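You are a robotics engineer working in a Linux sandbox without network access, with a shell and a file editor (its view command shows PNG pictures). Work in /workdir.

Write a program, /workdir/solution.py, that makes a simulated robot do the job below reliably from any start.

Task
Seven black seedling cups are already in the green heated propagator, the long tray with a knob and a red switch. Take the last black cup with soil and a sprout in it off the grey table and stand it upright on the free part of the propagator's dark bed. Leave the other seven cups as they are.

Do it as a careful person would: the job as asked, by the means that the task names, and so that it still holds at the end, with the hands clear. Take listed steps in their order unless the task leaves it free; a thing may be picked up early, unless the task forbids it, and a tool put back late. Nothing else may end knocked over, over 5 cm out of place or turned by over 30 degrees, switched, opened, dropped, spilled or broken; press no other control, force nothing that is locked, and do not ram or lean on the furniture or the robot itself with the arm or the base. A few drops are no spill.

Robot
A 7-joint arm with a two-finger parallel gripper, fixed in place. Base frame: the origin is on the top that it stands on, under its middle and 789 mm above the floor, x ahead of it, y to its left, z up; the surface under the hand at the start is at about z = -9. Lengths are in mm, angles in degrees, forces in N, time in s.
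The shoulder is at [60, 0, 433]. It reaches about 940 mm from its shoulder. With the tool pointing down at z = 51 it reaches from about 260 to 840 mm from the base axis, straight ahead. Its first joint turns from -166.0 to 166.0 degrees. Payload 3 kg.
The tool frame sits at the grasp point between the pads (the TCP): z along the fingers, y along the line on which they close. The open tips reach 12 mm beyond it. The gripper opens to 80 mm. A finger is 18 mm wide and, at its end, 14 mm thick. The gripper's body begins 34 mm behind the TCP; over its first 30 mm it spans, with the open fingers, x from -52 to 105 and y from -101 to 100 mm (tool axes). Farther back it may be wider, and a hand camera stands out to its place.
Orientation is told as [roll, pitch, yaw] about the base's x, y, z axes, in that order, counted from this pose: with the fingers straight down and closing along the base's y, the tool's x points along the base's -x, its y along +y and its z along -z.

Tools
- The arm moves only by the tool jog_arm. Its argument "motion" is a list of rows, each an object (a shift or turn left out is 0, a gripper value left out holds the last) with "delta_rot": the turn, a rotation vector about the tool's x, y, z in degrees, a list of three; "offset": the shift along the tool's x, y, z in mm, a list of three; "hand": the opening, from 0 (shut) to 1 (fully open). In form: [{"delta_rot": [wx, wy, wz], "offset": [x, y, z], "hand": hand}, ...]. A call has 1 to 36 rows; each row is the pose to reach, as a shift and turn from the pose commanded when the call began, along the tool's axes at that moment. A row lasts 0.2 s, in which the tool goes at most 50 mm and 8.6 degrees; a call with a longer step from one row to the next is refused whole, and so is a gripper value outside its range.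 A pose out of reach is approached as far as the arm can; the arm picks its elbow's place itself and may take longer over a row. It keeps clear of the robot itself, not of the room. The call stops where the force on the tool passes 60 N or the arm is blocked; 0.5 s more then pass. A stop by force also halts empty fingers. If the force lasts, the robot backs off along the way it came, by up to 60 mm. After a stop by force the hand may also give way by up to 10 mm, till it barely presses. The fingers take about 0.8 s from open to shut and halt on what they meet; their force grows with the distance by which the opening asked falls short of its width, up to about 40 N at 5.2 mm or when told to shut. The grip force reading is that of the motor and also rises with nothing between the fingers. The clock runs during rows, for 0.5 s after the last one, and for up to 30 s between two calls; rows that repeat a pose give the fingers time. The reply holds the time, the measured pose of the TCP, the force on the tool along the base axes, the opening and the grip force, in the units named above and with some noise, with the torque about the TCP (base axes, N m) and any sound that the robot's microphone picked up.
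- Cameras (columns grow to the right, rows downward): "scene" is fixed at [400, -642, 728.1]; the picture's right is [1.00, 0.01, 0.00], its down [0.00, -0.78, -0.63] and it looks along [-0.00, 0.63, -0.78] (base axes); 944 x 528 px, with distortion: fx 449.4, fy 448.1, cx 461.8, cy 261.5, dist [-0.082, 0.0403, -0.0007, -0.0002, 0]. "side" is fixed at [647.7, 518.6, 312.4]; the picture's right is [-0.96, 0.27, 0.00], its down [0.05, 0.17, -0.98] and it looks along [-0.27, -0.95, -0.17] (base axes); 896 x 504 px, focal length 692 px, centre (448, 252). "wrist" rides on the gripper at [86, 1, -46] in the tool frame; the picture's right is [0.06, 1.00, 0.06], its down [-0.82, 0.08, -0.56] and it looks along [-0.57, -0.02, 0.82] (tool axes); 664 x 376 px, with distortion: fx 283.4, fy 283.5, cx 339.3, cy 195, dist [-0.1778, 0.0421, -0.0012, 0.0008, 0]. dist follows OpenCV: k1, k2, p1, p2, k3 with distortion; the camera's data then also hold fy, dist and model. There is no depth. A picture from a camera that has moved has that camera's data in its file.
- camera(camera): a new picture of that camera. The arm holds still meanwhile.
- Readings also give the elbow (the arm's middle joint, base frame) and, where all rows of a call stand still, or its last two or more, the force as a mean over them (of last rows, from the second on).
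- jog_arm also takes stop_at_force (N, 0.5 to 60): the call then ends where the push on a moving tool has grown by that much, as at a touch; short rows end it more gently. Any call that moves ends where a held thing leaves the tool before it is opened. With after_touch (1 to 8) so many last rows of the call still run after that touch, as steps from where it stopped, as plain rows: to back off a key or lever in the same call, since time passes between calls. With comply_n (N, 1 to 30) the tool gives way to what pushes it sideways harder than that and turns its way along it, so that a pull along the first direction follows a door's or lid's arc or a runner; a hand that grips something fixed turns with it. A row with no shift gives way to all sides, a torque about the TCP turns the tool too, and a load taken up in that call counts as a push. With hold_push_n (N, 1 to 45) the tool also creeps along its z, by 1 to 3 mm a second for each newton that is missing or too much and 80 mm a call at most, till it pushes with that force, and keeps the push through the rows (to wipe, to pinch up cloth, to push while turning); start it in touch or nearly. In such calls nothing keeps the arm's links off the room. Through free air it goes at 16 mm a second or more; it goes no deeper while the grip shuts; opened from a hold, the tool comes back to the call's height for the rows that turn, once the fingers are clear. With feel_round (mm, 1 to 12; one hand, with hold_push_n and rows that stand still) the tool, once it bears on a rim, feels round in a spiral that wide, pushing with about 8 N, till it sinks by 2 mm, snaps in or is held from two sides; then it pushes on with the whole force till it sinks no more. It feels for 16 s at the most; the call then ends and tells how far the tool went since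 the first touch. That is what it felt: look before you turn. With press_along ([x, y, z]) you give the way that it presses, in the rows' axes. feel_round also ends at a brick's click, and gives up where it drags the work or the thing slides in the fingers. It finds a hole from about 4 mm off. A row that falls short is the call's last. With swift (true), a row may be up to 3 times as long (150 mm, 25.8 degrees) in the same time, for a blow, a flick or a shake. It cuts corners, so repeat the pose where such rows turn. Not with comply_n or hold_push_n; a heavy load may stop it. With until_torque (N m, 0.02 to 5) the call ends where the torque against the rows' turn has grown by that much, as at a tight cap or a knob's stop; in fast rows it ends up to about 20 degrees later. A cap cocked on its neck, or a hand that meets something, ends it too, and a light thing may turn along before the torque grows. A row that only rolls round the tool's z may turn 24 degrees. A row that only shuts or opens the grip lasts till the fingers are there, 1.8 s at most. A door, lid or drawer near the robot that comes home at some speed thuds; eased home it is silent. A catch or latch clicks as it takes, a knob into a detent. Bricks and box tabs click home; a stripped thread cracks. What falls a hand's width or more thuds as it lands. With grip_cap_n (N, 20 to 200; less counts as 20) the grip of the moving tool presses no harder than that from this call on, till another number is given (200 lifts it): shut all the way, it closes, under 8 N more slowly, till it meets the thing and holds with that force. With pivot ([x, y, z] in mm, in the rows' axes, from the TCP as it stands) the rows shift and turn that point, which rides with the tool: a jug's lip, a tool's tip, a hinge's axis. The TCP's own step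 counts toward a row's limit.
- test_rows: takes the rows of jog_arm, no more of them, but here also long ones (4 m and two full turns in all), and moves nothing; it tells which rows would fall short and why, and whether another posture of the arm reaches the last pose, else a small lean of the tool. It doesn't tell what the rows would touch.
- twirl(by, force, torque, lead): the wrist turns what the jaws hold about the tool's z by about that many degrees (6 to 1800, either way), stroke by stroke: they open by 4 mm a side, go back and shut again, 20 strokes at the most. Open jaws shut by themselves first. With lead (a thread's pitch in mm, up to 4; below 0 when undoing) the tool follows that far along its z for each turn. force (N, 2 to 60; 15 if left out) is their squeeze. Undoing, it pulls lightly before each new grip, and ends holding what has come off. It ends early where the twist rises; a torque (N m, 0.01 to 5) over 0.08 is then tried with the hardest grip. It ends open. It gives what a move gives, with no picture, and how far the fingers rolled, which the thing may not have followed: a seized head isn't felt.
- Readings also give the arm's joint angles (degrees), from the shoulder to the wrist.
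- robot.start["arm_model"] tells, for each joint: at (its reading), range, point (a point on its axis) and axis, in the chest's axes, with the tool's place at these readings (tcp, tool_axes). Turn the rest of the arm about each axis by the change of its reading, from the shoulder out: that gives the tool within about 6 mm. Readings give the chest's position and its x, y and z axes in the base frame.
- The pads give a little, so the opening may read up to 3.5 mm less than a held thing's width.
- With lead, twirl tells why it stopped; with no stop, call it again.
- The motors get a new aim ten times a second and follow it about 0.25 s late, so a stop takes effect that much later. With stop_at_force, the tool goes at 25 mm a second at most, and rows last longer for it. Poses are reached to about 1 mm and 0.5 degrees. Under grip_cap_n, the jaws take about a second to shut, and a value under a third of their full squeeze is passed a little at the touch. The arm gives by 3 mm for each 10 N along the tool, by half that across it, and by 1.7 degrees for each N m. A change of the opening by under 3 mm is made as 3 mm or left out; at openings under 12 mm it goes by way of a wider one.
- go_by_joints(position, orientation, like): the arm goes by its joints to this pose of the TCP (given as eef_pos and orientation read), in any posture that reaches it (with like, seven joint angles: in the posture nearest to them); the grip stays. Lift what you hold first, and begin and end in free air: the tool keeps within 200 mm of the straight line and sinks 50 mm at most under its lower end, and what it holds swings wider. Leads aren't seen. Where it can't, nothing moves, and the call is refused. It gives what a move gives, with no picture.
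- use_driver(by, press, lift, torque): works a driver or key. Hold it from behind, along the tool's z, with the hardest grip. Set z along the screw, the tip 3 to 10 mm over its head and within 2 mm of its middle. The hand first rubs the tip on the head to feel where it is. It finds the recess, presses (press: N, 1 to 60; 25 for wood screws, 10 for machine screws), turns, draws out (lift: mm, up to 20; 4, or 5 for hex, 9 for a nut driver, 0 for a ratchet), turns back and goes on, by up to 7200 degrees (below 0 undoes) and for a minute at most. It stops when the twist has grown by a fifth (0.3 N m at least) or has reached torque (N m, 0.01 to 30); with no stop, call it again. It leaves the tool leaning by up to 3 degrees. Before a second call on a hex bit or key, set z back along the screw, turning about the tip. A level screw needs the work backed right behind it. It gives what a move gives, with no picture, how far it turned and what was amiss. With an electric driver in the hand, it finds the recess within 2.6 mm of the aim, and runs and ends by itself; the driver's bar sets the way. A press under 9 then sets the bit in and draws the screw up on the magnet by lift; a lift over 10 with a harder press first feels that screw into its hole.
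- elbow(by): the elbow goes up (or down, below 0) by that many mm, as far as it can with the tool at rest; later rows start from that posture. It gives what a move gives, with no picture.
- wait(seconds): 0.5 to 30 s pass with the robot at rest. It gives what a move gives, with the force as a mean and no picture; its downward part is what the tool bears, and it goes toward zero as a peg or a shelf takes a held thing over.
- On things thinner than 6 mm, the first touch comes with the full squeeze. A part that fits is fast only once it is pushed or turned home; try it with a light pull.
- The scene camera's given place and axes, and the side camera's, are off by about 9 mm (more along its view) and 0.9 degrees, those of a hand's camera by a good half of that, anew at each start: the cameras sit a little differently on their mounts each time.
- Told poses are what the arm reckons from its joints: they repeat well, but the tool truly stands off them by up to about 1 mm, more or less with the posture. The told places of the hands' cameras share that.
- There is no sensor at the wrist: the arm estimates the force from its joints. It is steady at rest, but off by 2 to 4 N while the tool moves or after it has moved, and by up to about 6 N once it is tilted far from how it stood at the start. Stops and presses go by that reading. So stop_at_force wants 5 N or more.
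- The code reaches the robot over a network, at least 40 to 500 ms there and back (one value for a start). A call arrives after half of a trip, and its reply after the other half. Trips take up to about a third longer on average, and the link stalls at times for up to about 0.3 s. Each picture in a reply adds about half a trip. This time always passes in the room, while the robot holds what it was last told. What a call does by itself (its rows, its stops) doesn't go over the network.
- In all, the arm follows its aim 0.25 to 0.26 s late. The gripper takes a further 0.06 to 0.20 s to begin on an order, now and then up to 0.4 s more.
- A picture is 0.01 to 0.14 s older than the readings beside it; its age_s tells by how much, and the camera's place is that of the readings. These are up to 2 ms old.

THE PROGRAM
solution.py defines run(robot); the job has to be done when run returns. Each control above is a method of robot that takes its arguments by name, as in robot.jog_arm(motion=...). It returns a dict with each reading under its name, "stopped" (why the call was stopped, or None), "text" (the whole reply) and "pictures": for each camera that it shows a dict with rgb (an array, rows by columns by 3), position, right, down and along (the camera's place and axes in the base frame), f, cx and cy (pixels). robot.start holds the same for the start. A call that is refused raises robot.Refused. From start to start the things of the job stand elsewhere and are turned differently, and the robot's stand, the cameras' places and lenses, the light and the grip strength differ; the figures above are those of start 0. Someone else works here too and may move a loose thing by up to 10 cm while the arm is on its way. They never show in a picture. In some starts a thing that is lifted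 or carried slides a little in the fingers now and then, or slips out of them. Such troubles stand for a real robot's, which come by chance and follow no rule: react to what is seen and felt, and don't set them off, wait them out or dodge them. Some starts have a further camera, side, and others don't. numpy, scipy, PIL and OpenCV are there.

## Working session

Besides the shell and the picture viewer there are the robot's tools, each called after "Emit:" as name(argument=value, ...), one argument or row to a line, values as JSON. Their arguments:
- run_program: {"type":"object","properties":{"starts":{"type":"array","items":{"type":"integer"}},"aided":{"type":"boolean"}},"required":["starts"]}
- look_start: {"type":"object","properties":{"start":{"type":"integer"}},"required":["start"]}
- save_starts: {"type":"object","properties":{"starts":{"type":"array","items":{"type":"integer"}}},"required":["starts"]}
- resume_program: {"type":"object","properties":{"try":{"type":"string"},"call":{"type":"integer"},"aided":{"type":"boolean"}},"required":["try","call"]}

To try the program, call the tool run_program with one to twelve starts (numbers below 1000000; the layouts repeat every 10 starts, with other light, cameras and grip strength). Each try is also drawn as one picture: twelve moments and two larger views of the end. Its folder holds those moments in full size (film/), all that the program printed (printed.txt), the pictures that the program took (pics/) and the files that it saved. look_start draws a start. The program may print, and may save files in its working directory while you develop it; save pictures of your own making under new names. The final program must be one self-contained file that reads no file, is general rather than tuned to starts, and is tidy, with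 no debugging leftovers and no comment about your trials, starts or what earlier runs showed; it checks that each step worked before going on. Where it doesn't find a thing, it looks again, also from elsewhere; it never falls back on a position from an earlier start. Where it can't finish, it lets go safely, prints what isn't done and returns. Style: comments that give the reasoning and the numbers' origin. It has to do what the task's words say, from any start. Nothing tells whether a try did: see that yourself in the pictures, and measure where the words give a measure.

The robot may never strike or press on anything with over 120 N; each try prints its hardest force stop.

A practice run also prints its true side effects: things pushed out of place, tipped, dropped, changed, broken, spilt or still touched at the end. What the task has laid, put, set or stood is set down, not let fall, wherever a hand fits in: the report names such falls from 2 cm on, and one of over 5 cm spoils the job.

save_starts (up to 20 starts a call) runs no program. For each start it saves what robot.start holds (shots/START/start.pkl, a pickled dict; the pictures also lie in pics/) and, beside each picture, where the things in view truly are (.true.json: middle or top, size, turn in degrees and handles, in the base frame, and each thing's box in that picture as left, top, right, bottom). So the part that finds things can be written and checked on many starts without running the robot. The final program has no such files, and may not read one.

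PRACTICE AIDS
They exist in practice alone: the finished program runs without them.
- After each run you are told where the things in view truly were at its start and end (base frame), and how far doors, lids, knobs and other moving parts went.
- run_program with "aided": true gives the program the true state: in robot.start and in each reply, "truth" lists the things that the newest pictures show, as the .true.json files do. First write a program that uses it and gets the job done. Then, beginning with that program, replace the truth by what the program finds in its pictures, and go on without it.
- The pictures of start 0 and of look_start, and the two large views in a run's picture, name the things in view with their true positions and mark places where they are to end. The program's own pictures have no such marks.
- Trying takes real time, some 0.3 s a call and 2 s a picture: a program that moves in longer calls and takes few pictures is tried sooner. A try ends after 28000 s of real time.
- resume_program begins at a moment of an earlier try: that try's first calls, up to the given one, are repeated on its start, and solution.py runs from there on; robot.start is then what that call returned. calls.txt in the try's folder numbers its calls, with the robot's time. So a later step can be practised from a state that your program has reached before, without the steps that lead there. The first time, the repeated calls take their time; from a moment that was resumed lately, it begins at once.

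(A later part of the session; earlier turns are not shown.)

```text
truly, at the start (base frame, mm): dark sprout seedling cup middle [306.0, 119.0, 12.0], turned 74.0 degrees; propagator bed top [780.0, 514.0, 20.0], turned -128.0 degrees; propagator switch middle [598.0, 404.0, 51.0], turned to -12.0 degrees (shut -12.0, open 12.0)
truly, at the end (base frame, mm): dark sprout seedling cup middle [708.0, 458.0, 34.0], turned -95.0 degrees; propagator bed top [780.0, 514.0, 20.0], turned -128.0 degrees; thermostat dial middle [647.0, 365.0, 55.0], turned to 0.0 degrees (shut 0.0, open 270.0); heated propagator middle [756.0, 483.0, 25.0], turned -128.0 degrees; propagator switch middle [598.0, 404.0, 51.0], turned to -12.0 degrees (shut -12.0, open 12.0); seedling cup middle [808.0, 460.0, 34.0], turned -128.0 degrees; seedling cup middle [787.0, 522.0, 34.0], turned -128.0 degrees; propagator pointer middle [711.0, 315.0, 47.0], turned to 0.0 degrees (shut -125.0, open 125.0); seedling cup middle [762.0, 580.0, 34.0], turned -128.0 degrees; seedling cup middle [848.0, 511.0, 34.0], turned -128.0 degrees; seedling cup middle [827.0, 573.0, 34.0], turned -128.0 degrees; seedling cup middle [802.0, 631.0, 34.0], turned -128.0 degrees; seedling cup middle [889.0, 562.0, 34.0], turned -128.0 degrees; jar lid middle [705.0, 118.0, 92.0], turned 51.0 degrees; desk fan vanes middle [950.0, 193.0, 189.0], turned to 0.0 degrees (shut 0.0, open 180.0); bean seed jar middle [705.0, 118.0, 47.0], turned 51.0 degrees
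truly, parts that move: propagator switch turns from -12 (shut) to 12 (open) degrees: -12 at the start, -12 to -12 on the way, -12 at the end; thermostat dial turns from 0 (shut) to 270 (open) degrees: 0 at the start, 0 to 0 on the way, 0 at the end; desk fan vanes turns from 0 (shut) to 180 (open) degrees: 0 at the start, 0 to 0 on the way, 0 at the end; tweezer arm turns from 0 (shut) to 8 (open) degrees: -0 at the start, -0 to -0 on the way, -0 at the end; desk fan speed dial turns from 0 (shut) to 120 (open) degrees: 0 at the start, 0 to 0 on the way, 0 at the end; propagator pointer turns from -125 (shut) to 125 (open) degrees: 0 at the start, 0 to 0 on the way, 0 at the end
.0], 0) []
GO [342. 136. 147.] 0 28 | 24.9 [342.2, 136.6, 148.0] [-2.2, 0.1, -2.5] 80.0 0.0 [-86, -31, 120, 149, 37, 52, -28] None ([306.0, 119.0, 12.0], 0) []
GO [306. 119. 147.] 0 19 | 26.7 [306.4, 119.3, 146.8] [-0.2, 0.1, -2.2] 80.0 0.1 [-76, -22, 115, 162, 42, 36, -29] None ([306.0, 119.0, 12.0], 0) []
GO [306. 119.  67.] 0 19 | 28.4 [305.6, 118.5, 66.6] [-0.4, -0.5, -1.2] 80.0 0.1 [-99, -37, 143, 154, 64, 31, -44] None ([306.0, 119.0, 12.0], 0) []
GO [306. 119.  67.] 0 19 | 30.0 [306.6, 119.2, 67.1] [-1.0, -0.9, -1.4] 80.0 0.1 [-100, -36, 143, 154, 64, 31, -45] None ([306.0, 119.0, 12.0], 0) []
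GO [306. 119.  21.] 0 19 | 32.0 [305.6, 119.1, 20.8] [-0.4, -0.1, -1.1] 80.0 0.0 [-100, -48, 148, 148, 77, 33, -53] None ([306.0, 119.0, 12.0], 0) []
HAND 64.0 | 34.3 [305.7, 119.0, 21.0] [-0.4, -0.4, -1.4] 65.0 0.0 [-101, -48, 148, 148, 77, 33, -53] None ([306.0, 119.0, 12.0], 0) []
HAND 56.0 | 36.1 [305.6, 119.0, 21.1] [-0.5, -0.4, -1.3] 58.1 9.9 [-101, -48, 147, 148, 77, 33, -53] None ([306.0, 119.0, 12.0], 0) []
GO [306. 119. 152.] 0 19 | 39.0 [306.3, 119.9, 152.1] [-0.1, -1.0, -2.7] 58.1 9.3 [-71, -24, 110, 162, 44, 38, -30] None ([307.0, 120.0, 144.0], 0) []
GO [708. 458. 148.] 180 19 | 44.7 [630.8, 374.0, 148.3] [-0.3, -1.2, -1.7] 58.1 10.2 [-123, -46, 157, 105, 9, 18, -141] None ([631.0, 374.0, 139.0], 0) []
GO [708. 458. 148.] 180 19 | 47.0 [707.9, 458.2, 148.7] [0.9, -1.1, -1.3] 58.1 9.5 [-132, -60, 164, 76, 25, 28, -194] None ([708.0, 458.0, 140.0], 0) []
ELBOW | 48.4 [707.9, 458.4, 148.5] [0.7, -1.0, -1.5] 58.1 10.0 [-132, -60, 164, 76, 25, 28, -193] None ([708.0, 458.0, 140.0], 1) []
GO [708. 458.  93.] 180 19 | 49.8 [709.4, 458.0, 93.1] [0.1, -0.4, -1.3] 58.1 9.9 [-133, -68, 165, 70, 27, 27, -194] None ([709.0, 458.0, 85.0], 0) []
GO [708. 458.  51.] 180 19 | 52.4 [707.9, 458.4, 50.8] [0.3, 0.0, 0.1] 58.1 9.6 [-132, -75, 162, 64, 33, 27, -196] None ([708.0, 458.0, 42.0], 0) []
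GO [708. 458.  39.] 180 19 | 55.9 [708.0, 458.0, 42.9] [1.1, 0.4, 0.2] 58.1 10.2 [-132, -76, 162, 63, 33, 26, -196] stopped in row 12: the force on the tool changed by as much as was asked; the commanded pose now lies on the row's line, as far along as the tool got ([708.0, 458.0, 34.0], 0) []
HAND 74.0 | 57.5 [708.0, 458.0, 42.8] [1.1, 0.3, -0.3] 74.1 0.1 [-132, -76, 162, 63, 33, 26, -196] None ([708.0, 458.0, 34.0], 0) []
GO [708. 458. 203.] 180 19 | 60.7 [708.5, 458.5, 203.4] [2.0, -0.2, -2.0] 74.1 0.1 [-127, -56, 156, 78, 31, 33, -197] None ([708.0, 458.0, 34.0], 0) []

start 3: the program ran to its end; ended at 50 s after 50 calls; force stops 0; side effects: none; picture: runs/006_start3/film.png
truly, at the start (base frame, mm): dark sprout seedling cup middle [391.0, 231.0, 9.0], turned -76.0 degrees; propagator bed top [810.0, 545.0, 17.0], turned -130.0 degrees; propagator switch middle [624.0, 440.0, 48.0], turned to -12.0 degrees (shut -12.0, open 12.0); thermostat dial middle [672.0, 399.0, 52.0], turned to 0.0 degrees (shut 0.0, open 270.0); seed packet middle [537.0, 174.0, -1.0], its own corners [[548.0, 237.0, -3.0], [475.0, 194.0, -3.0], [526.0, 113.0, 0.0], [601.0, 147.0, 1.0]], 100% lying open
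truly, at the end (base frame, mm): dark sprout seedling cup middle [737.0, 492.0, 31.0], turned 106.0 degrees; propagator bed top [810.0, 545.0, 17.0], turned -130.0 degrees; thermostat dial middle [672.0, 399.0, 52.0], turned to 0.0 degrees (shut 0.0, open 270.0); heated propagator middle [784.0, 514.0, 22.0], turned -130.0 degrees; propagator switch middle [624.0, 440.0, 48.0], turned to -12.0 degrees (shut -12.0, open 12.0); seedling cup middle [836.0, 490.0, 31.0], turned -130.0 degrees; seedling cup middle [816.0, 552.0, 31.0], turned -130.0 degrees; seedling cup middle [793.0, 611.0, 31.0], turned -130.0 degrees; seedling cup middle [878.0, 540.0, 31.0], turned -130.0 degrees; seedling cup middle [858.0, 602.0, 31.0], turned -130.0 degrees; seedling cup middle [835.0, 660.0, 31.0], turned -130.0 degrees; seedling cup middle [919.0, 590.0, 31.0], turned -130.0 degrees; jar lid middle [669.0, 747.0, 89.0], turned -179.0 degrees; bean seed jar middle [669.0, 747.0, 44.0], turned -179.0 degrees; desk fan vanes middle [969.0, 218.0, 186.0], turned to 0.0 degrees (shut 0.0, open 180.0); jar lid middle [755.0, 139.0, 89.0], turned -101.0 degrees
truly, parts that move: propagator switch turns from -12 (shut) to 12 (open) degrees: -12 at the start, -12 to -12 on the way, -12 at the end; thermostat dial turns from 0 (shut) to 270 (open) degrees: 0 at the start, 0 to 0 on the way, 0 at the end; desk fan vanes turns from 0 (shut) to 180 (open) degrees: 0 at the start, 0 to 0 on the way, 0 at the end; propagator pointer turns from -125 (shut) to 125 (open) degrees: 0 at the start, 0 to 0 on the way, 0 at the end; desk fan speed dial turns from 0 (shut) to 120 (open) degrees: 0 at the start, 0 to 0 on the way, 0 at the end
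.0 [70, 16, -26, 152, 29, 15, 69] None ([391.0, 231.0, 9.0], 0) []
GO [424. 254. 144.] 0 28 | 19.9 [424.3, 254.2, 143.9] [-2.0, -3.6, -0.5] 80.1 0.1 [49, 28, -13, 126, 8, 55, -6] None ([391.0, 231.0, 9.0], 0) []
GO [391. 231. 144.] 0 28 | 21.1 [390.1, 230.2, 143.9] [-0.8, -1.5, 0.0] 80.1 0.0 [49, 24, -13, 135, 7, 50, -5] None ([391.0, 231.0, 9.0], 0) []
GO [391. 231.  64.] 0 28 | 22.4 [391.3, 231.3, 63.6] [-1.3, -3.2, 0.0] 80.1 0.1 [48, 37, -11, 130, 12, 43, -8] None ([391.0, 231.0, 9.0], 0) []
GO [391. 231.  64.] 0 28 | 23.5 [390.9, 230.8, 64.7] [-0.6, -3.3, -0.3] 80.1 0.0 [48, 36, -11, 130, 12, 43, -8] None ([391.0, 231.0, 9.0], 0) []
GO [391. 231.  18.] 0 28 | 25.1 [390.8, 230.8, 17.8] [-1.2, -2.7, -0.9] 80.1 0.1 [46, 44, -9, 127, 13, 39, -9] None ([391.0, 231.0, 9.0], 0) []
HAND 64.0 | 27.3 [390.7, 230.8, 17.9] [-1.0, -2.8, -0.5] 64.0 0.0 [46, 44, -9, 127, 13, 39, -9] None ([391.0, 231.0, 9.0], 0) []
HAND 56.0 | 28.7 [390.9, 230.8, 18.1] [-1.0, -2.8, 0.0] 57.6 14.8 [46, 44, -9, 127, 13, 39, -9] None ([391.0, 231.0, 9.0], 0) []
GO [391. 231. 149.] 0 28 | 31.0 [390.6, 231.2, 149.1] [-1.7, -2.6, 0.5] 57.6 15.1 [50, 23, -15, 134, 8, 52, -6] None ([391.0, 231.0, 140.0], 0) []
GO [737. 492. 145.] 180 28 | 36.2 [684.3, 450.9, 146.6] [0.0, -0.5, -1.0] 57.6 15.0 [34, 54, 2, 85, -44, 20, -115] None ([684.0, 451.0, 138.0], 0) []
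GO [737. 492. 145.] 180 28 | 37.7 [737.0, 492.1, 144.7] [-0.1, -0.7, -0.5] 57.6 15.2 [20, 70, 23, 63, -39, 25, -160] None ([737.0, 492.0, 136.0], 1) []
ELBOW | 39.0 [736.4, 492.0, 145.1] [-0.7, 0.3, -1.2] 57.6 15.7 [25, 68, 15, 65, -27, 22, -165] None ([736.0, 492.0, 136.0], 0) []
GO [737. 492.  90.] 180 28 | 40.1 [737.1, 492.0, 90.4] [-0.2, -0.8, -0.5] 57.6 14.7 [26, 76, 15, 58, -28, 20, -166] None ([737.0, 492.0, 82.0], 0) []
GO [737. 492.  48.] 180 28 | 42.2 [736.0, 491.5, 47.5] [0.1, -0.2, -0.5] 57.6 14.7 [28, 84, 14, 48, -28, 22, -167] None ([736.0, 491.0, 39.0], 0) []
GO [737. 492.  36.] 180 28 | 45.2 [736.7, 491.7, 40.1] [-0.3, -0.9, 0.4] 57.6 15.0 [28, 86, 15, 46, -27, 22, -168] stopped in row 11: the force on the tool changed by as much as was asked; the commanded pose now lies on the row's line, as far along as the tool got ([737.0, 492.0, 31.0], 0) []
HAND 74.0 | 46.6 [736.7, 491.7, 40.1] [0.1, -1.1, -0.6] 73.7 0.0 [28, 86, 15, 46, -27, 22, -168] None ([737.0, 492.0, 31.0], 0) []
GO [737. 492. 200.] 180 28 | 49.5 [736.0, 491.6, 199.9] [-0.2, -0.4, -0.2] 73.7 0.1 [23, 61, 18, 70, -29, 25, -164] None ([737.0, 492.0, 31.0], 0) []

start 4: the program ran to its end; ended at 68 s after 51 calls; force stops 0; side effects: none; picture: runs/006_start4/film.png
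truly, at the start (base frame, mm): dark sprout seedling cup middle [97.0, -315.0, 12.0], turned -8.0 degrees; propagator bed top [196.0, 471.0, 20.0], turned -87.0 degrees; lettuce drawer middle [653.0, -3.0, 91.0], slid to 0.0 (shut 0.0, open 83.0); radish drawer middle [647.0, 94.0, 91.0], slid to 0.0 (shut 0.0, open 83.0); seed chest middle [651.0, 94.0, 66.0], turned -87.0 degrees; cabbage drawer middle [642.0, 192.0, 91.0], slid to 0.0 (shut 0.0, open 83.0); basil drawer middle [653.0, -3.0, 26.0], slid to 0.0 (shut 0.0, open 83.0); leek drawer middle [647.0, 94.0, 26.0], slid to 0.0 (shut 0.0, open 83.0); desk fan vanes middle [536.0, 341.0, 188.0], turned to 0.0 degrees (shut 0.0, open 180.0); pen pot middle [656.0, -141.0, 49.0], turned -134.0 degrees; seed packet middle [250.0, 14.0, 1.0], its own corners [[215.0, 67.0, -1.0], [191.0, -14.0, 0.0], [283.0, -39.0, 3.0], [315.0, 38.0, 3.0]], 100% lying open; damp paper round middle [556.0, -181.0, 2.0], its own corners [[528.0, -156.0, 2.0], [531.0, -209.0, 2.0], [584.0, -206.0, 2.0], [581.0, -153.0, 2.0]], 100% lying open; petri dish middle [556.0, -181.0, 5.0], turned -87.0 degrees; kale drawer middle [642.0, 192.0, 26.0], slid to 0.0 (shut 0.0, open 83.0); desk fan speed dial middle [527.0, 336.0, 45.0], turned to 0.0 degrees (shut 0.0, open 120.0); desk fan middle [581.0, 368.0, 141.0], turned -59.0 degrees
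truly, at the end (base frame, mm): dark sprout seedling cup middle [180.0, 380.0, 34.0], turned 167.0 degrees; propagator bed top [196.0, 471.0, 20.0], turned -87.0 degrees; thermostat dial middle [194.0, 271.0, 55.0], turned to 0.0 degrees (shut 0.0, open 270.0); heated propagator middle [198.0, 431.0, 25.0], turned -87.0 degrees; propagator switch middle [132.0, 267.0, 51.0], turned to -12.0 degrees (shut -12.0, open 12.0); seedling cup middle [252.0, 449.0, 34.0], turned -87.0 degrees; seedling cup middle [195.0, 481.0, 34.0], turned -87.0 degrees; propagator pointer middle [275.0, 275.0, 47.0], turned to 0.0 degrees (shut -125.0, open 125.0); seedling cup middle [139.0, 508.0, 34.0], turned -87.0 degrees; seedling cup middle [249.0, 514.0, 34.0], turned -87.0 degrees; seedling cup middle [192.0, 546.0, 34.0], turned -87.0 degrees; seedling cup middle [135.0, 573.0, 34.0], turned -87.0 degrees; seedling cup middle [245.0, 579.0, 34.0], turned -87.0 degrees; desk fan vanes middle [536.0, 341.0, 188.0], turned to 0.0 degrees (shut 0.0, open 180.0); desk fan speed dial middle [527.0, 336.0, 45.0], turned to 0.0 degrees (shut 0.0, open 120.0); heated propagator cord middle [135.0, 737.0, 30.0]
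truly, parts that move: lettuce drawer slides from 0 (shut) to 83 (open) mm: 0 at the start, 0 to 0 on the way, 0 at the end; radish drawer slides from 0 (shut) to 83 (open) mm: 0 at the start, 0 to 0 on the way, 0 at the end; cabbage drawer slides from 0 (shut) to 83 (open) mm: 0 at the start, 0 to 0 on the way, 0 at the end; basil drawer slides from 0 (shut) to 83 (open) mm: 0 at the start, 0 to 0 on the way, 0 at the end; leek drawer slides from 0 (shut) to 83 (open) mm: 0 at the start, 0 to 0 on the way, 0 at the end; desk fan vanes turns from 0 (shut) to 180 (open) degrees: 0 at the start, 0 to 0 on the way, 0 at the end; kale drawer slides from 0 (shut) to 83 (open) mm: 0 at the start, 0 to 0 on the way, 0 at the end; desk fan speed dial turns from 0 (shut) to 120 (open) degrees: 0 at the start, 0 to 0 on the way, 0 at the end
, 56, 12, 29] None ([97.0, -315.0, 12.0], 0) []
GO [ 117. -313.  157.] -90 0 | 25.9 [117.2, -312.8, 157.0] [-0.8, -1.7, 1.4] 80.1 0.0 [-10, 15, -54, 164, 59, 14, 48] None ([97.0, -315.0, 12.0], 0) []
GO [ 102. -355.  147.] 0 28 | 30.1 [101.5, -354.4, 147.2] [-2.0, -0.8, 2.2] 80.1 0.1 [-33, 27, -46, 142, 26, 51, -20] None ([97.0, -315.0, 12.0], 0) []
GO [  97. -315.  147.] 0 0 | 32.9 [97.3, -315.5, 146.5] [-1.0, 0.0, 0.1] 80.1 0.1 [-37, 13, -32, 164, 54, 8, -39] None ([97.0, -315.0, 12.0], 0) []
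GO [  97. -315.   67.] 0 0 | 34.7 [97.0, -314.2, 66.8] [1.1, -0.6, 0.5] 80.1 0.1 [-55, 32, -11, 149, 98, 6, -79] None ([97.0, -315.0, 12.0], 0) []
GO [  97. -315.   67.] 0 0 | 36.6 [97.6, -315.3, 67.0] [0.6, -0.4, 1.1] 80.1 0.1 [-55, 32, -11, 149, 97, 6, -78] None ([97.0, -315.0, 12.0], 0) []
GO [  97. -315.   21.] 0 0 | 38.7 [96.3, -315.3, 21.3] [0.2, 0.3, 0.2] 80.1 0.0 [-52, 42, -14, 142, 113, 10, -91] None ([97.0, -315.0, 12.0], 0) []
HAND 64.0 | 41.1 [96.3, -315.3, 21.5] [0.2, 0.3, 0.2] 63.8 0.0 [-52, 42, -14, 142, 113, 10, -91] None ([97.0, -315.0, 12.0], 0) []
HAND 56.0 | 42.9 [96.3, -315.3, 21.5] [0.2, 0.5, 0.4] 58.7 10.4 [-52, 42, -14, 142, 113, 10, -91] None ([96.0, -315.0, 12.0], 0) []
GO [  97. -315.  152.] 0 0 | 45.9 [97.2, -315.0, 152.0] [-1.0, -0.1, -0.1] 58.7 10.9 [-37, 10, -34, 166, 48, 8, -34] None ([96.0, -314.0, 143.0], 0) []
GO [179. 382. 148.] 20 0 | 52.0 [399.6, 153.4, 151.1] [-0.5, 0.4, 0.9] 58.7 10.6 [28, 12, -2, 160, 6, 8, -19] None ([399.0, 152.0, 141.0], 0) []
GO [179. 382. 148.] 20 0 | 55.2 [178.6, 381.4, 148.4] [-0.6, 0.8, 1.2] 58.7 11.0 [63, 15, 7, 155, -11, 11, -12] None ([180.0, 379.0, 136.0], 0) []
GO [179. 382.  93.] 20 0 | 57.2 [178.6, 381.5, 92.3] [0.2, 0.3, 1.3] 58.7 10.4 [68, 26, 1, 151, -15, 3, -8] None ([180.0, 379.0, 80.0], 0) []
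GO [179. 382.  51.] 20 0 | 60.1 [179.0, 382.3, 51.1] [-0.2, -0.7, 0.8] 58.7 10.6 [70, 35, -1, 147, -16, -2, -8] None ([180.0, 380.0, 39.0], 0) []
GO [179. 382.  39.] 20 0 | 62.6 [178.6, 382.3, 46.2] [-0.1, -1.3, 2.2] 58.7 11.3 [71, 36, -2, 147, -16, -3, -8] stopped in row 7: the force on the tool changed by as much as was asked; the commanded pose now lies on the row's line, as far along as the tool got ([180.0, 380.0, 34.0], 0) []
HAND 74.0 | 64.2 [178.6, 382.3, 46.1] [0.0, -1.0, 1.9] 73.8 0.0 [71, 36, -2, 147, -16, -3, -8] None ([180.0, 380.0, 34.0], 0) []
GO [179. 382. 203.] 20 0 | 67.7 [179.1, 380.9, 203.3] [-1.1, 0.5, 0.1] 73.8 0.0 [56, 4, 16, 156, -3, 20, -19] None ([180.0, 380.0, 34.0], 0) []

start 15: the program ran to its end; ended at 68 s after 50 calls; force stops 0; side effects: none; picture: runs/006_start15/film.png
truly, at the start (base frame, mm): dark sprout seedling cup middle [393.0, 223.0, 13.0], turned 12.0 degrees; propagator bed top [832.0, 522.0, 20.0], turned -132.0 degrees; pen pot middle [359.0, 408.0, 44.0], turned 29.0 degrees; propagator switch middle [642.0, 423.0, 52.0], turned to -12.0 degrees (shut -12.0, open 12.0); thermostat dial middle [689.0, 381.0, 55.0], turned to 0.0 degrees (shut 0.0, open 270.0); seed packet middle [546.0, 160.0, 2.0], its own corners [[560.0, 223.0, 0.0], [485.0, 183.0, 0.0], [533.0, 100.0, 4.0], [609.0, 132.0, 4.0]], 100% lying open; jar lid middle [580.0, 697.0, 92.0], turned -95.0 degrees
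truly, at the end (base frame, mm): dark sprout seedling cup middle [757.0, 472.0, 35.0], turned -168.0 degrees; propagator bed top [832.0, 522.0, 20.0], turned -132.0 degrees; thermostat dial middle [689.0, 381.0, 55.0], turned to 0.0 degrees (shut 0.0, open 270.0); heated propagator middle [805.0, 492.0, 25.0], turned -132.0 degrees; propagator switch middle [642.0, 423.0, 52.0], turned to -12.0 degrees (shut -12.0, open 12.0); seedling cup middle [856.0, 466.0, 35.0], turned -132.0 degrees; seedling cup middle [839.0, 529.0, 35.0], turned -132.0 degrees; seedling cup middle [818.0, 588.0, 35.0], turned -132.0 degrees; seedling cup middle [900.0, 515.0, 35.0], turned -132.0 degrees; seedling cup middle [882.0, 577.0, 35.0], turned -132.0 degrees; seedling cup middle [861.0, 636.0, 35.0], turned -132.0 degrees; seedling cup middle [943.0, 563.0, 35.0], turned -132.0 degrees; jar lid middle [580.0, 697.0, 92.0], turned -95.0 degrees; bean seed jar middle [580.0, 697.0, 47.0], turned -95.0 degrees; desk fan vanes middle [980.0, 190.0, 189.0], turned to 0.0 degrees (shut 0.0, open 180.0); lab beaker middle [737.0, 130.0, 46.0], turned 89.0 degrees
truly, parts that move: propagator switch turns from -12 (shut) to 12 (open) degrees: -12 at the start, -12 to -12 on the way, -12 at the end; thermostat dial turns from 0 (shut) to 270 (open) degrees: 0 at the start, 0 to 0 on the way, 0 at the end; desk fan vanes turns from 0 (shut) to 180 (open) degrees: 0 at the start, 0 to 0 on the way, 0 at the end; tweezer arm turns from 0 (shut) to 8 (open) degrees: -0 at the start, -0 to -0 on the way, -0 at the end; propagator pointer turns from -125 (shut) to 125 (open) degrees: 0 at the start, 0 to 0 on the way, 0 at the end; desk fan speed dial turns from 0 (shut) to 120 (open) degrees: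 0 at the start, 0 to 0 on the way, 0 at the end
.4, 0.3, 1.4] 79.9 0.1 [68, 15, -25, 154, 28, 14, 69] None ([393.0, 223.0, 13.0], 0) []
GO [426. 245. 147.] 0 28 | 24.7 [425.9, 244.5, 146.7] [-1.2, 0.7, 1.9] 79.9 0.1 [48, 28, -14, 127, 8, 55, -6] None ([393.0, 223.0, 13.0], 0) []
GO [393. 223. 147.] 0 28 | 27.2 [392.7, 223.9, 147.4] [-0.1, 1.6, 0.3] 79.9 0.0 [48, 23, -14, 135, 7, 51, -5] None ([393.0, 223.0, 13.0], 0) []
GO [393. 223.  67.] 0 28 | 29.3 [393.6, 222.3, 66.9] [-2.6, -0.1, 2.7] 79.9 0.0 [47, 36, -12, 131, 11, 43, -8] None ([393.0, 223.0, 13.0], 0) []
GO [393. 223.  67.] 0 28 | 31.4 [392.7, 222.9, 66.6] [-2.8, 0.0, 1.6] 79.9 0.1 [47, 36, -11, 131, 12, 42, -8] None ([393.0, 223.0, 13.0], 0) []
GO [393. 223.  21.] 0 28 | 33.9 [393.2, 223.2, 20.9] [-0.6, 0.1, 1.9] 79.9 0.0 [45, 43, -9, 127, 13, 39, -9] None ([393.0, 223.0, 13.0], 0) []
HAND 64.0 | 36.7 [393.2, 223.1, 20.7] [-0.4, 0.5, 1.5] 65.0 0.1 [45, 43, -9, 127, 13, 39, -9] None ([393.0, 223.0, 13.0], 0) []
HAND 56.0 | 38.6 [393.3, 223.1, 20.9] [-0.6, 0.4, 1.7] 58.8 14.4 [45, 43, -9, 127, 13, 39, -9] None ([393.0, 223.0, 13.0], 0) []
GO [393. 223. 152.] 0 28 | 42.1 [392.4, 222.8, 152.8] [0.2, 0.5, 0.9] 58.8 14.5 [48, 22, -13, 135, 7, 52, -5] None ([392.0, 223.0, 144.0], 0) []
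GO [757. 471. 148.] 180 28 | 48.6 [700.7, 434.1, 148.6] [-1.2, 0.8, 1.1] 58.8 14.8 [31, 55, 3, 84, -44, 21, -116] None ([701.0, 434.0, 140.0], 0) []
GO [757. 471. 148.] 180 28 | 50.8 [757.0, 470.4, 147.6] [0.2, 1.4, 1.0] 58.8 14.9 [18, 70, 23, 62, -39, 26, -160] None ([757.0, 471.0, 140.0], 0) []
ELBOW | 53.0 [757.1, 470.4, 147.6] [0.6, 0.9, 1.0] 58.8 14.8 [22, 69, 17, 63, -29, 24, -165] None ([757.0, 471.0, 140.0], 0) []
GO [757. 471.  93.] 180 28 | 54.8 [756.6, 471.8, 93.3] [0.3, 0.2, 0.7] 58.8 14.5 [24, 77, 16, 55, -30, 22, -165] None ([757.0, 472.0, 85.0], 0) []
GO [757. 471.  51.] 180 28 | 58.1 [756.9, 470.9, 51.1] [0.7, 0.5, 1.1] 58.8 14.7 [25, 86, 17, 46, -29, 23, -168] None ([757.0, 471.0, 43.0], 0) []
GO [757. 471.  39.] 180 28 | 62.0 [757.1, 471.7, 42.9] [-0.1, -0.3, 1.8] 58.8 14.7 [26, 88, 17, 42, -29, 24, -169] stopped in row 12: the force on the tool changed by as much as was asked; the commanded pose now lies on the row's line, as far along as the tool got ([757.0, 472.0, 35.0], 0) []
HAND 74.0 | 63.8 [756.3, 471.1, 42.7] [0.3, 0.3, 0.7] 73.9 0.0 [25, 88, 17, 43, -29, 24, -169] None ([757.0, 472.0, 35.0], 0) []
GO [757. 471. 203.] 180 28 | 67.3 [757.2, 471.3, 202.8] [0.4, 0.5, 0.8] 73.9 0.0 [21, 62, 19, 67, -30, 26, -164] None ([757.0, 472.0, 35.0], 0) []

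start 16: the program ran to its end; ended at 49 s after 50 calls; force stops 0; side effects: none; picture: runs/006_start16/film.png
truly, at the start (base frame, mm): dark sprout seedling cup middle [331.0, 150.0, 11.0], turned 26.0 degrees; propagator bed top [856.0, 477.0, 18.0], turned -135.0 degrees; seed packet middle [553.0, 130.0, 0.0], its own corners [[570.0, 192.0, -2.0], [493.0, 156.0, -2.0], [537.0, 70.0, 2.0], [615.0, 99.0, 2.0]], 100% lying open; jar lid middle [249.0, 274.0, 90.0], turned 104.0 degrees; bean seed jar middle [249.0, 274.0, 45.0], turned 104.0 degrees; damp paper towel middle [296.0, -140.0, -3.0], its own corners [[293.0, -62.0, -4.0], [213.0, -162.0, -3.0], [295.0, -222.0, -3.0], [377.0, -120.0, -4.0]], 100% lying open; thermostat dial middle [707.0, 344.0, 53.0], turned to 0.0 degrees (shut 0.0, open 270.0); propagator switch middle [662.0, 388.0, 50.0], turned to -12.0 degrees (shut -12.0, open 12.0)
truly, at the end (base frame, mm): dark sprout seedling cup middle [778.0, 430.0, 33.0], turned -152.0 degrees; propagator bed top [856.0, 477.0, 18.0], turned -135.0 degrees; thermostat dial middle [707.0, 344.0, 53.0], turned to 0.0 degrees (shut 0.0, open 270.0); heated propagator middle [828.0, 449.0, 23.0], turned -135.0 degrees; propagator switch middle [662.0, 388.0, 50.0], turned to -12.0 degrees (shut -12.0, open 12.0); seedling cup middle [877.0, 421.0, 33.0], turned -135.0 degrees; seedling cup middle [863.0, 484.0, 33.0], turned -135.0 degrees; seedling cup middle [845.0, 544.0, 33.0], turned -135.0 degrees; seedling cup middle [923.0, 467.0, 33.0], turned -135.0 degrees; seedling cup middle [909.0, 530.0, 33.0], turned -135.0 degrees; seedling cup middle [891.0, 590.0, 33.0], turned -135.0 degrees; seedling cup middle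 [969.0, 513.0, 33.0], turned -135.0 degrees; desk fan vanes middle [988.0, 138.0, 187.0], turned to 0.0 degrees (shut 0.0, open 180.0); desk fan speed dial middle [979.0, 141.0, 43.0], turned to 0.0 degrees (shut 0.0, open 120.0); heated propagator cord middle [1012.0, 701.0, 29.0]; desk fan middle [1038.0, 123.0, 140.0], turned -107.0 degrees
truly, parts that move: thermostat dial turns from 0 (shut) to 270 (open) degrees: 0 at the start, 0 to 0 on the way, 0 at the end; propagator switch turns from -12 (shut) to 12 (open) degrees: -12 at the start, -12 to -12 on the way, -12 at the end; desk fan vanes turns from 0 (shut) to 180 (open) degrees: 0 at the start, 0 to 0 on the way, 0 at the end; tweezer arm turns from 0 (shut) to 8 (open) degrees: -0 at the start, -0 to -0 on the way, -0 at the end; desk fan speed dial turns from 0 (shut) to 120 (open) degrees: 0 at the start, 0 to 0 on the way, 0 at the end; propagator pointer turns from -125 (shut) to 125 (open) degrees: 0 at the start, 0 to 0 on the way, 0 at the end
, -0.7, 0.4] 79.9 0.1 [60, 6, -20, 169, 26, 6, 71] None ([331.0, 150.0, 11.0], 0) []
GO [366. 169. 145.] 0 28 | 18.9 [365.8, 168.4, 145.2] [-1.0, 0.1, 0.2] 79.9 0.0 [43, 18, -13, 145, 5, 46, -4] None ([331.0, 150.0, 11.0], 0) []
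GO [331. 150. 145.] 0 28 | 20.2 [330.9, 151.2, 144.8] [1.1, -0.5, 0.5] 79.9 0.1 [43, 14, -12, 152, 5, 43, -4] None ([331.0, 150.0, 11.0], 0) []
GO [331. 150.  65.] 0 28 | 21.5 [330.9, 150.1, 65.2] [-1.2, 0.0, 1.0] 79.9 0.1 [41, 30, -9, 148, 12, 32, -8] None ([331.0, 150.0, 11.0], 0) []
GO [331. 150.  65.] 0 28 | 22.5 [330.9, 150.0, 65.5] [-0.9, 0.1, 0.9] 79.9 0.0 [41, 30, -9, 148, 12, 31, -8] None ([331.0, 150.0, 11.0], 0) []
GO [331. 150.  19.] 0 28 | 24.2 [331.3, 149.6, 18.4] [0.5, -1.6, 2.4] 79.9 0.2 [39, 39, -7, 143, 13, 27, -10] None ([331.0, 150.0, 11.0], 0) []
HAND 64.0 | 26.1 [331.3, 149.7, 18.5] [0.5, -1.7, 2.0] 64.1 0.1 [39, 39, -7, 143, 13, 26, -10] None ([331.0, 150.0, 11.0], 0) []
HAND 56.0 | 27.7 [331.3, 149.8, 18.7] [0.1, -1.8, 4.0] 58.3 14.9 [39, 39, -7, 143, 13, 26, -10] None ([331.0, 149.0, 11.0], 0) []
GO [331. 150. 150.] 0 28 | 29.9 [331.0, 149.5, 149.3] [-0.6, 0.1, -1.6] 58.3 14.5 [43, 13, -13, 152, 5, 44, -4] None ([331.0, 149.0, 141.0], 0) []
GO [778. 430. 146.] 180 28 | 35.3 [711.3, 384.9, 147.1] [0.1, 1.2, 1.1] 58.3 15.0 [28, 52, 2, 89, -47, 19, -112] None ([711.0, 385.0, 139.0], 0) []
GO [778. 430. 146.] 180 28 | 36.9 [778.3, 430.8, 146.2] [0.0, -0.2, -0.5] 58.3 15.2 [14, 70, 24, 63, -41, 25, -159] None ([779.0, 431.0, 138.0], 0) []
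ELBOW | 38.1 [777.9, 431.1, 146.1] [1.7, 0.1, 1.3] 58.3 15.1 [19, 68, 18, 64, -31, 23, -164] None ([778.0, 431.0, 138.0], 0) []
GO [778. 430.  91.] 180 28 | 39.2 [778.3, 430.1, 91.6] [-0.2, 0.9, 1.0] 58.3 14.8 [20, 77, 16, 57, -32, 22, -164] None ([778.0, 430.0, 83.0], 0) []
GO [778. 430.  49.] 180 28 | 41.3 [778.5, 430.3, 48.3] [0.4, 0.5, 0.7] 58.3 14.4 [21, 85, 17, 48, -31, 22, -166] None ([779.0, 430.0, 40.0], 0) []
GO [778. 430.  37.] 180 28 | 44.6 [777.5, 430.7, 41.0] [0.8, 1.4, 2.2] 58.3 15.1 [22, 87, 17, 46, -31, 22, -167] stopped in row 12: the force on the tool changed by as much as was asked; the commanded pose now lies on the row's line, as far along as the tool got ([778.0, 430.0, 33.0], 0) []
HAND 74.0 | 46.0 [777.5, 430.6, 40.9] [1.1, 1.1, 1.2] 74.2 0.1 [22, 87, 17, 46, -31, 22, -167] None ([778.0, 430.0, 33.0], 0) []
GO [778. 430. 201.] 180 28 | 48.9 [779.3, 430.1, 201.2] [0.4, 0.0, -0.7] 74.2 0.2 [16, 62, 20, 68, -32, 26, -164] None ([778.0, 430.0, 33.0], 0) []

start 17: the program ran to its end; ended at 71 s after 49 calls; force stops 0; side effects: none; picture: runs/006_start17/film.png
truly, at the start (base frame, mm): dark sprout seedling cup middle [236.0, 357.0, 10.0], turned -60.0 degrees; propagator bed top [512.0, -345.0, 18.0], turned 133.0 degrees; jar lid middle [438.0, 31.0, 90.0], turned 121.0 degrees; pea seed jar middle [438.0, 31.0, 45.0], turned 121.0 degrees; propagator switch middle [432.0, -147.0, 49.0], turned to -12.0 degrees (shut -12.0, open 12.0); thermostat dial middle [386.0, -190.0, 53.0], turned to 0.0 degrees (shut 0.0, open 270.0); pen pot middle [298.0, 208.0, 43.0], turned 126.0 degrees; heated propagator middle [486.0, -316.0, 23.0], turned 133.0 degrees; seed packet middle [180.0, -26.0, -1.0], its own corners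 [[241.0, -46.0, -3.0], [208.0, 32.0, -2.0], [121.0, -8.0, 1.0], [145.0, -86.0, 1.0]], 100% lying open; seedling cup middle [580.0, -337.0, 32.0], turned 133.0 degrees; seedling cup middle [519.0, -352.0, 32.0], turned 133.0 degrees; seedling cup middle [455.0, -364.0, 32.0], turned 133.0 degrees
truly, at the end (base frame, mm): dark sprout seedling cup middle [468.0, -266.0, 32.0], turned -171.0 degrees; propagator bed top [512.0, -345.0, 18.0], turned 133.0 degrees; thermostat dial middle [386.0, -190.0, 53.0], turned to 0.0 degrees (shut 0.0, open 270.0); heated propagator middle [486.0, -316.0, 23.0], turned 133.0 degrees; propagator switch middle [432.0, -147.0, 49.0], turned to -12.0 degrees (shut -12.0, open 12.0); seedling cup middle [455.0, -364.0, 32.0], turned 133.0 degrees; seedling cup middle [519.0, -352.0, 32.0], turned 133.0 degrees; propagator pointer middle [327.0, -244.0, 45.0], turned to 0.0 degrees (shut -125.0, open 125.0); seedling cup middle [580.0, -337.0, 32.0], turned 133.0 degrees; seedling cup middle [499.0, -412.0, 32.0], turned 133.0 degrees; seedling cup middle [563.0, -400.0, 32.0], turned 133.0 degrees; seedling cup middle [624.0, -385.0, 32.0], turned 133.0 degrees; seedling cup middle [543.0, -460.0, 32.0], turned 133.0 degrees; jar lid middle [438.0, 31.0, 90.0], turned 121.0 degrees; pea seed jar middle [438.0, 31.0, 45.0], turned 121.0 degrees; desk fan vanes middle [168.0, -461.0, 186.0], turned to 0.0 degrees (shut 0.0, open 180.0)
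truly, parts that move: propagator switch turns from -12 (shut) to 12 (open) degrees: -12 at the start, -12 to -12 on the way, -12 at the end; thermostat dial turns from 0 (shut) to 270 (open) degrees: 0 at the start, 0 to 0 on the way, 0 at the end; desk fan vanes turns from 0 (shut) to 180 (open) degrees: 0 at the start, 0 to 0 on the way, 0 at the end; desk fan speed dial turns from 0 (shut) to 120 (open) degrees: 0 at the start, 0 to 0 on the way, 0 at the end; propagator pointer turns from -125 (shut) to 125 (open) degrees: 0 at the start, 0 to 0 on the way, 0 at the end
 [68, 13, -1, 155, 1, 12, 68] None ([236.0, 357.0, 10.0], 0) []
GO [218. 366. 155.] -90 0 | 23.2 [218.2, 366.4, 155.1] [1.1, 0.9, 0.2] 79.9 0.1 [73, 13, -5, 155, 5, 12, 86] None ([236.0, 357.0, 10.0], 0) []
GO [254. 393. 145.] 0 28 | 28.1 [253.8, 392.3, 144.8] [-1.0, 0.4, 1.4] 79.9 0.0 [51, 27, 12, 127, -7, 54, 5] None ([236.0, 357.0, 10.0], 0) []
GO [236. 357. 145.] 0 0 | 31.1 [235.7, 357.0, 145.0] [1.1, 1.5, 1.0] 79.9 0.1 [52, 16, 9, 155, -13, 10, 10] None ([236.0, 357.0, 10.0], 0) []
GO [236. 357.  65.] 0 0 | 33.2 [235.9, 356.7, 64.3] [0.3, -0.1, 0.9] 79.9 0.0 [60, 32, 0, 149, -18, -1, 14] None ([236.0, 357.0, 10.0], 0) []
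GO [236. 357.  65.] 0 0 | 35.6 [235.5, 357.7, 65.7] [0.4, -0.3, 0.3] 79.9 0.2 [61, 32, -1, 149, -18, 0, 15] None ([236.0, 357.0, 10.0], 0) []
GO [236. 357.  19.] 0 0 | 38.1 [236.3, 357.0, 18.4] [1.2, -0.3, 0.9] 79.9 0.1 [64, 42, -3, 145, -18, -7, 15] None ([236.0, 357.0, 10.0], 0) []
HAND 64.0 | 41.2 [236.2, 357.0, 18.6] [1.1, -0.5, 0.9] 62.9 0.1 [64, 41, -3, 145, -18, -7, 15] None ([236.0, 357.0, 10.0], 0) []
HAND 56.0 | 42.9 [236.2, 357.1, 18.9] [1.1, -0.4, 0.9] 59.1 9.8 [64, 41, -3, 145, -18, -7, 15] None ([236.0, 357.0, 10.0], 0) []
GO [236. 357. 150.] 0 0 | 46.4 [236.7, 356.2, 150.4] [0.9, -0.1, 0.2] 59.1 10.8 [50, 14, 11, 155, -13, 11, 9] None ([237.0, 356.0, 142.0], 0) []
GO [ 468. -266.  146.] -14 0 | 53.0 [493.5, -202.7, 146.0] [1.1, 0.5, -0.5] 59.1 10.1 [-9, 23, -13, 140, 16, 19, 1] None ([494.0, -203.0, 137.0], 0) []
GO [ 468. -266.  146.] -14 0 | 54.8 [468.7, -265.7, 146.2] [2.0, 2.0, 0.6] 59.1 9.7 [-15, 24, -15, 138, 19, 19, 0] None ([469.0, -266.0, 137.0], 0) []
GO [ 468. -266.   91.] -14 0 | 57.2 [468.2, -265.9, 90.4] [1.0, 0.7, 1.2] 59.1 10.0 [-19, 33, -10, 135, 23, 14, -3] None ([468.0, -266.0, 82.0], 0) []
GO [ 468. -266.   49.] -14 0 | 60.5 [467.4, -265.2, 49.6] [0.5, -0.2, 1.2] 59.1 10.4 [-22, 40, -7, 132, 27, 10, -7] None ([468.0, -265.0, 41.0], 0) []
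GO [ 468. -266.   37.] -14 0 | 64.3 [467.7, -266.3, 40.9] [0.5, 0.6, 1.5] 59.1 10.0 [-22, 41, -6, 131, 28, 9, -7] stopped in row 12: the force on the tool changed by as much as was asked; the commanded pose now lies on the row's line, as far along as the tool got ([468.0, -266.0, 32.0], 0) []
HAND 74.0 | 66.1 [467.7, -266.3, 40.8] [0.8, 0.4, 1.1] 74.2 0.1 [-22, 41, -6, 131, 28, 9, -7] None ([468.0, -266.0, 32.0], 0) []
GO [ 468. -266.  201.] -14 0 | 69.8 [468.2, -265.0, 200.9] [1.1, 0.5, -0.3] 74.2 0.0 [-9, 16, -22, 140, 14, 27, 4] None ([468.0, -266.0, 32.0], 0) []

start 8: the program ran to its end; ended at 50 s after 50 calls; force stops 0; side effects: none; picture: runs/006_start8/film.png
truly, at the start (base frame, mm): dark sprout seedling cup middle [298.0, 187.0, 6.0], turned 140.0 degrees; propagator bed top [836.0, 404.0, 14.0], turned -139.0 degrees; seed packet middle [510.0, 79.0, -4.0], its own corners [[531.0, 139.0, -6.0], [452.0, 108.0, -6.0], [490.0, 20.0, -3.0], [570.0, 43.0, -3.0]], 100% lying open; thermostat dial middle [678.0, 281.0, 49.0], turned to 0.0 degrees (shut 0.0, open 270.0); propagator switch middle [637.0, 329.0, 45.0], turned to -12.0 degrees (shut -12.0, open 12.0); heated propagator middle [807.0, 378.0, 19.0], turned -139.0 degrees; desk fan vanes middle [945.0, 57.0, 183.0], turned to 0.0 degrees (shut 0.0, open 180.0)
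truly, at the end (base frame, mm): dark sprout seedling cup middle [756.0, 363.0, 28.0], turned -51.0 degrees; propagator bed top [836.0, 404.0, 14.0], turned -139.0 degrees; thermostat dial middle [678.0, 281.0, 49.0], turned to 0.0 degrees (shut 0.0, open 270.0); heated propagator middle [807.0, 378.0, 19.0], turned -139.0 degrees; propagator switch middle [637.0, 329.0, 45.0], turned to -12.0 degrees (shut -12.0, open 12.0); seedling cup middle [854.0, 346.0, 28.0], turned -139.0 degrees; seedling cup middle [844.0, 411.0, 28.0], turned -139.0 degrees; propagator pointer middle [731.0, 220.0, 41.0], turned to 0.0 degrees (shut -125.0, open 125.0); seedling cup middle [830.0, 472.0, 28.0], turned -139.0 degrees; seedling cup middle [903.0, 389.0, 28.0], turned -139.0 degrees; seedling cup middle [893.0, 453.0, 28.0], turned -139.0 degrees; seedling cup middle [879.0, 515.0, 28.0], turned -139.0 degrees; seedling cup middle [952.0, 432.0, 28.0], turned -139.0 degrees; desk fan vanes middle [945.0, 57.0, 183.0], turned to 0.0 degrees (shut 0.0, open 180.0); desk fan speed dial middle [936.0, 60.0, 39.0], turned to 0.0 degrees (shut 0.0, open 120.0); heated propagator cord middle [1008.0, 616.0, 24.0]
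truly, parts that move: thermostat dial turns from 0 (shut) to 270 (open) degrees: 0 at the start, 0 to 0 on the way, 0 at the end; propagator switch turns from -12 (shut) to 12 (open) degrees: -12 at the start, -12 to -12 on the way, -12 at the end; desk fan vanes turns from 0 (shut) to 180 (open) degrees: 0 at the start, 0 to 0 on the way, 0 at the end; tweezer arm turns from 0 (shut) to 8 (open) degrees: -0 at the start, -0 to -0 on the way, -0 at the end; desk fan speed dial turns from 0 (shut) to 120 (open) degrees: 0 at the start, 0 to 0 on the way, 0 at the end; propagator pointer turns from -125 (shut) to 125 (open) degrees: 0 at the start, 0 to 0 on the way, 0 at the end
50.8] [-1.0, 0.4, 0.7] 80.0 0.0 [68, 7, -16, 170, 33, 4, 67] None ([298.0, 187.0, 6.0], 0) []
GO [329. 212. 141.] 0 28 | 18.8 [330.0, 211.1, 140.9] [0.9, 0.1, 2.5] 80.0 0.2 [51, 18, -12, 146, 6, 45, -4] None ([298.0, 187.0, 6.0], 0) []
GO [298. 187. 141.] 0 16 | 20.0 [298.0, 186.8, 141.0] [0.0, 1.0, 0.2] 80.0 0.1 [51, 10, -12, 162, 6, 25, -4] None ([298.0, 187.0, 6.0], 0) []
GO [298. 187.  61.] 0 16 | 21.4 [297.6, 187.3, 60.3] [1.2, -1.9, 1.0] 80.0 0.1 [47, 28, -5, 155, 15, 13, -11] None ([298.0, 187.0, 6.0], 0) []
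GO [298. 187.  61.] 0 16 | 22.5 [298.3, 186.9, 61.8] [0.6, -1.6, 0.4] 80.0 0.1 [46, 28, -4, 156, 16, 13, -12] None ([298.0, 187.0, 6.0], 0) []
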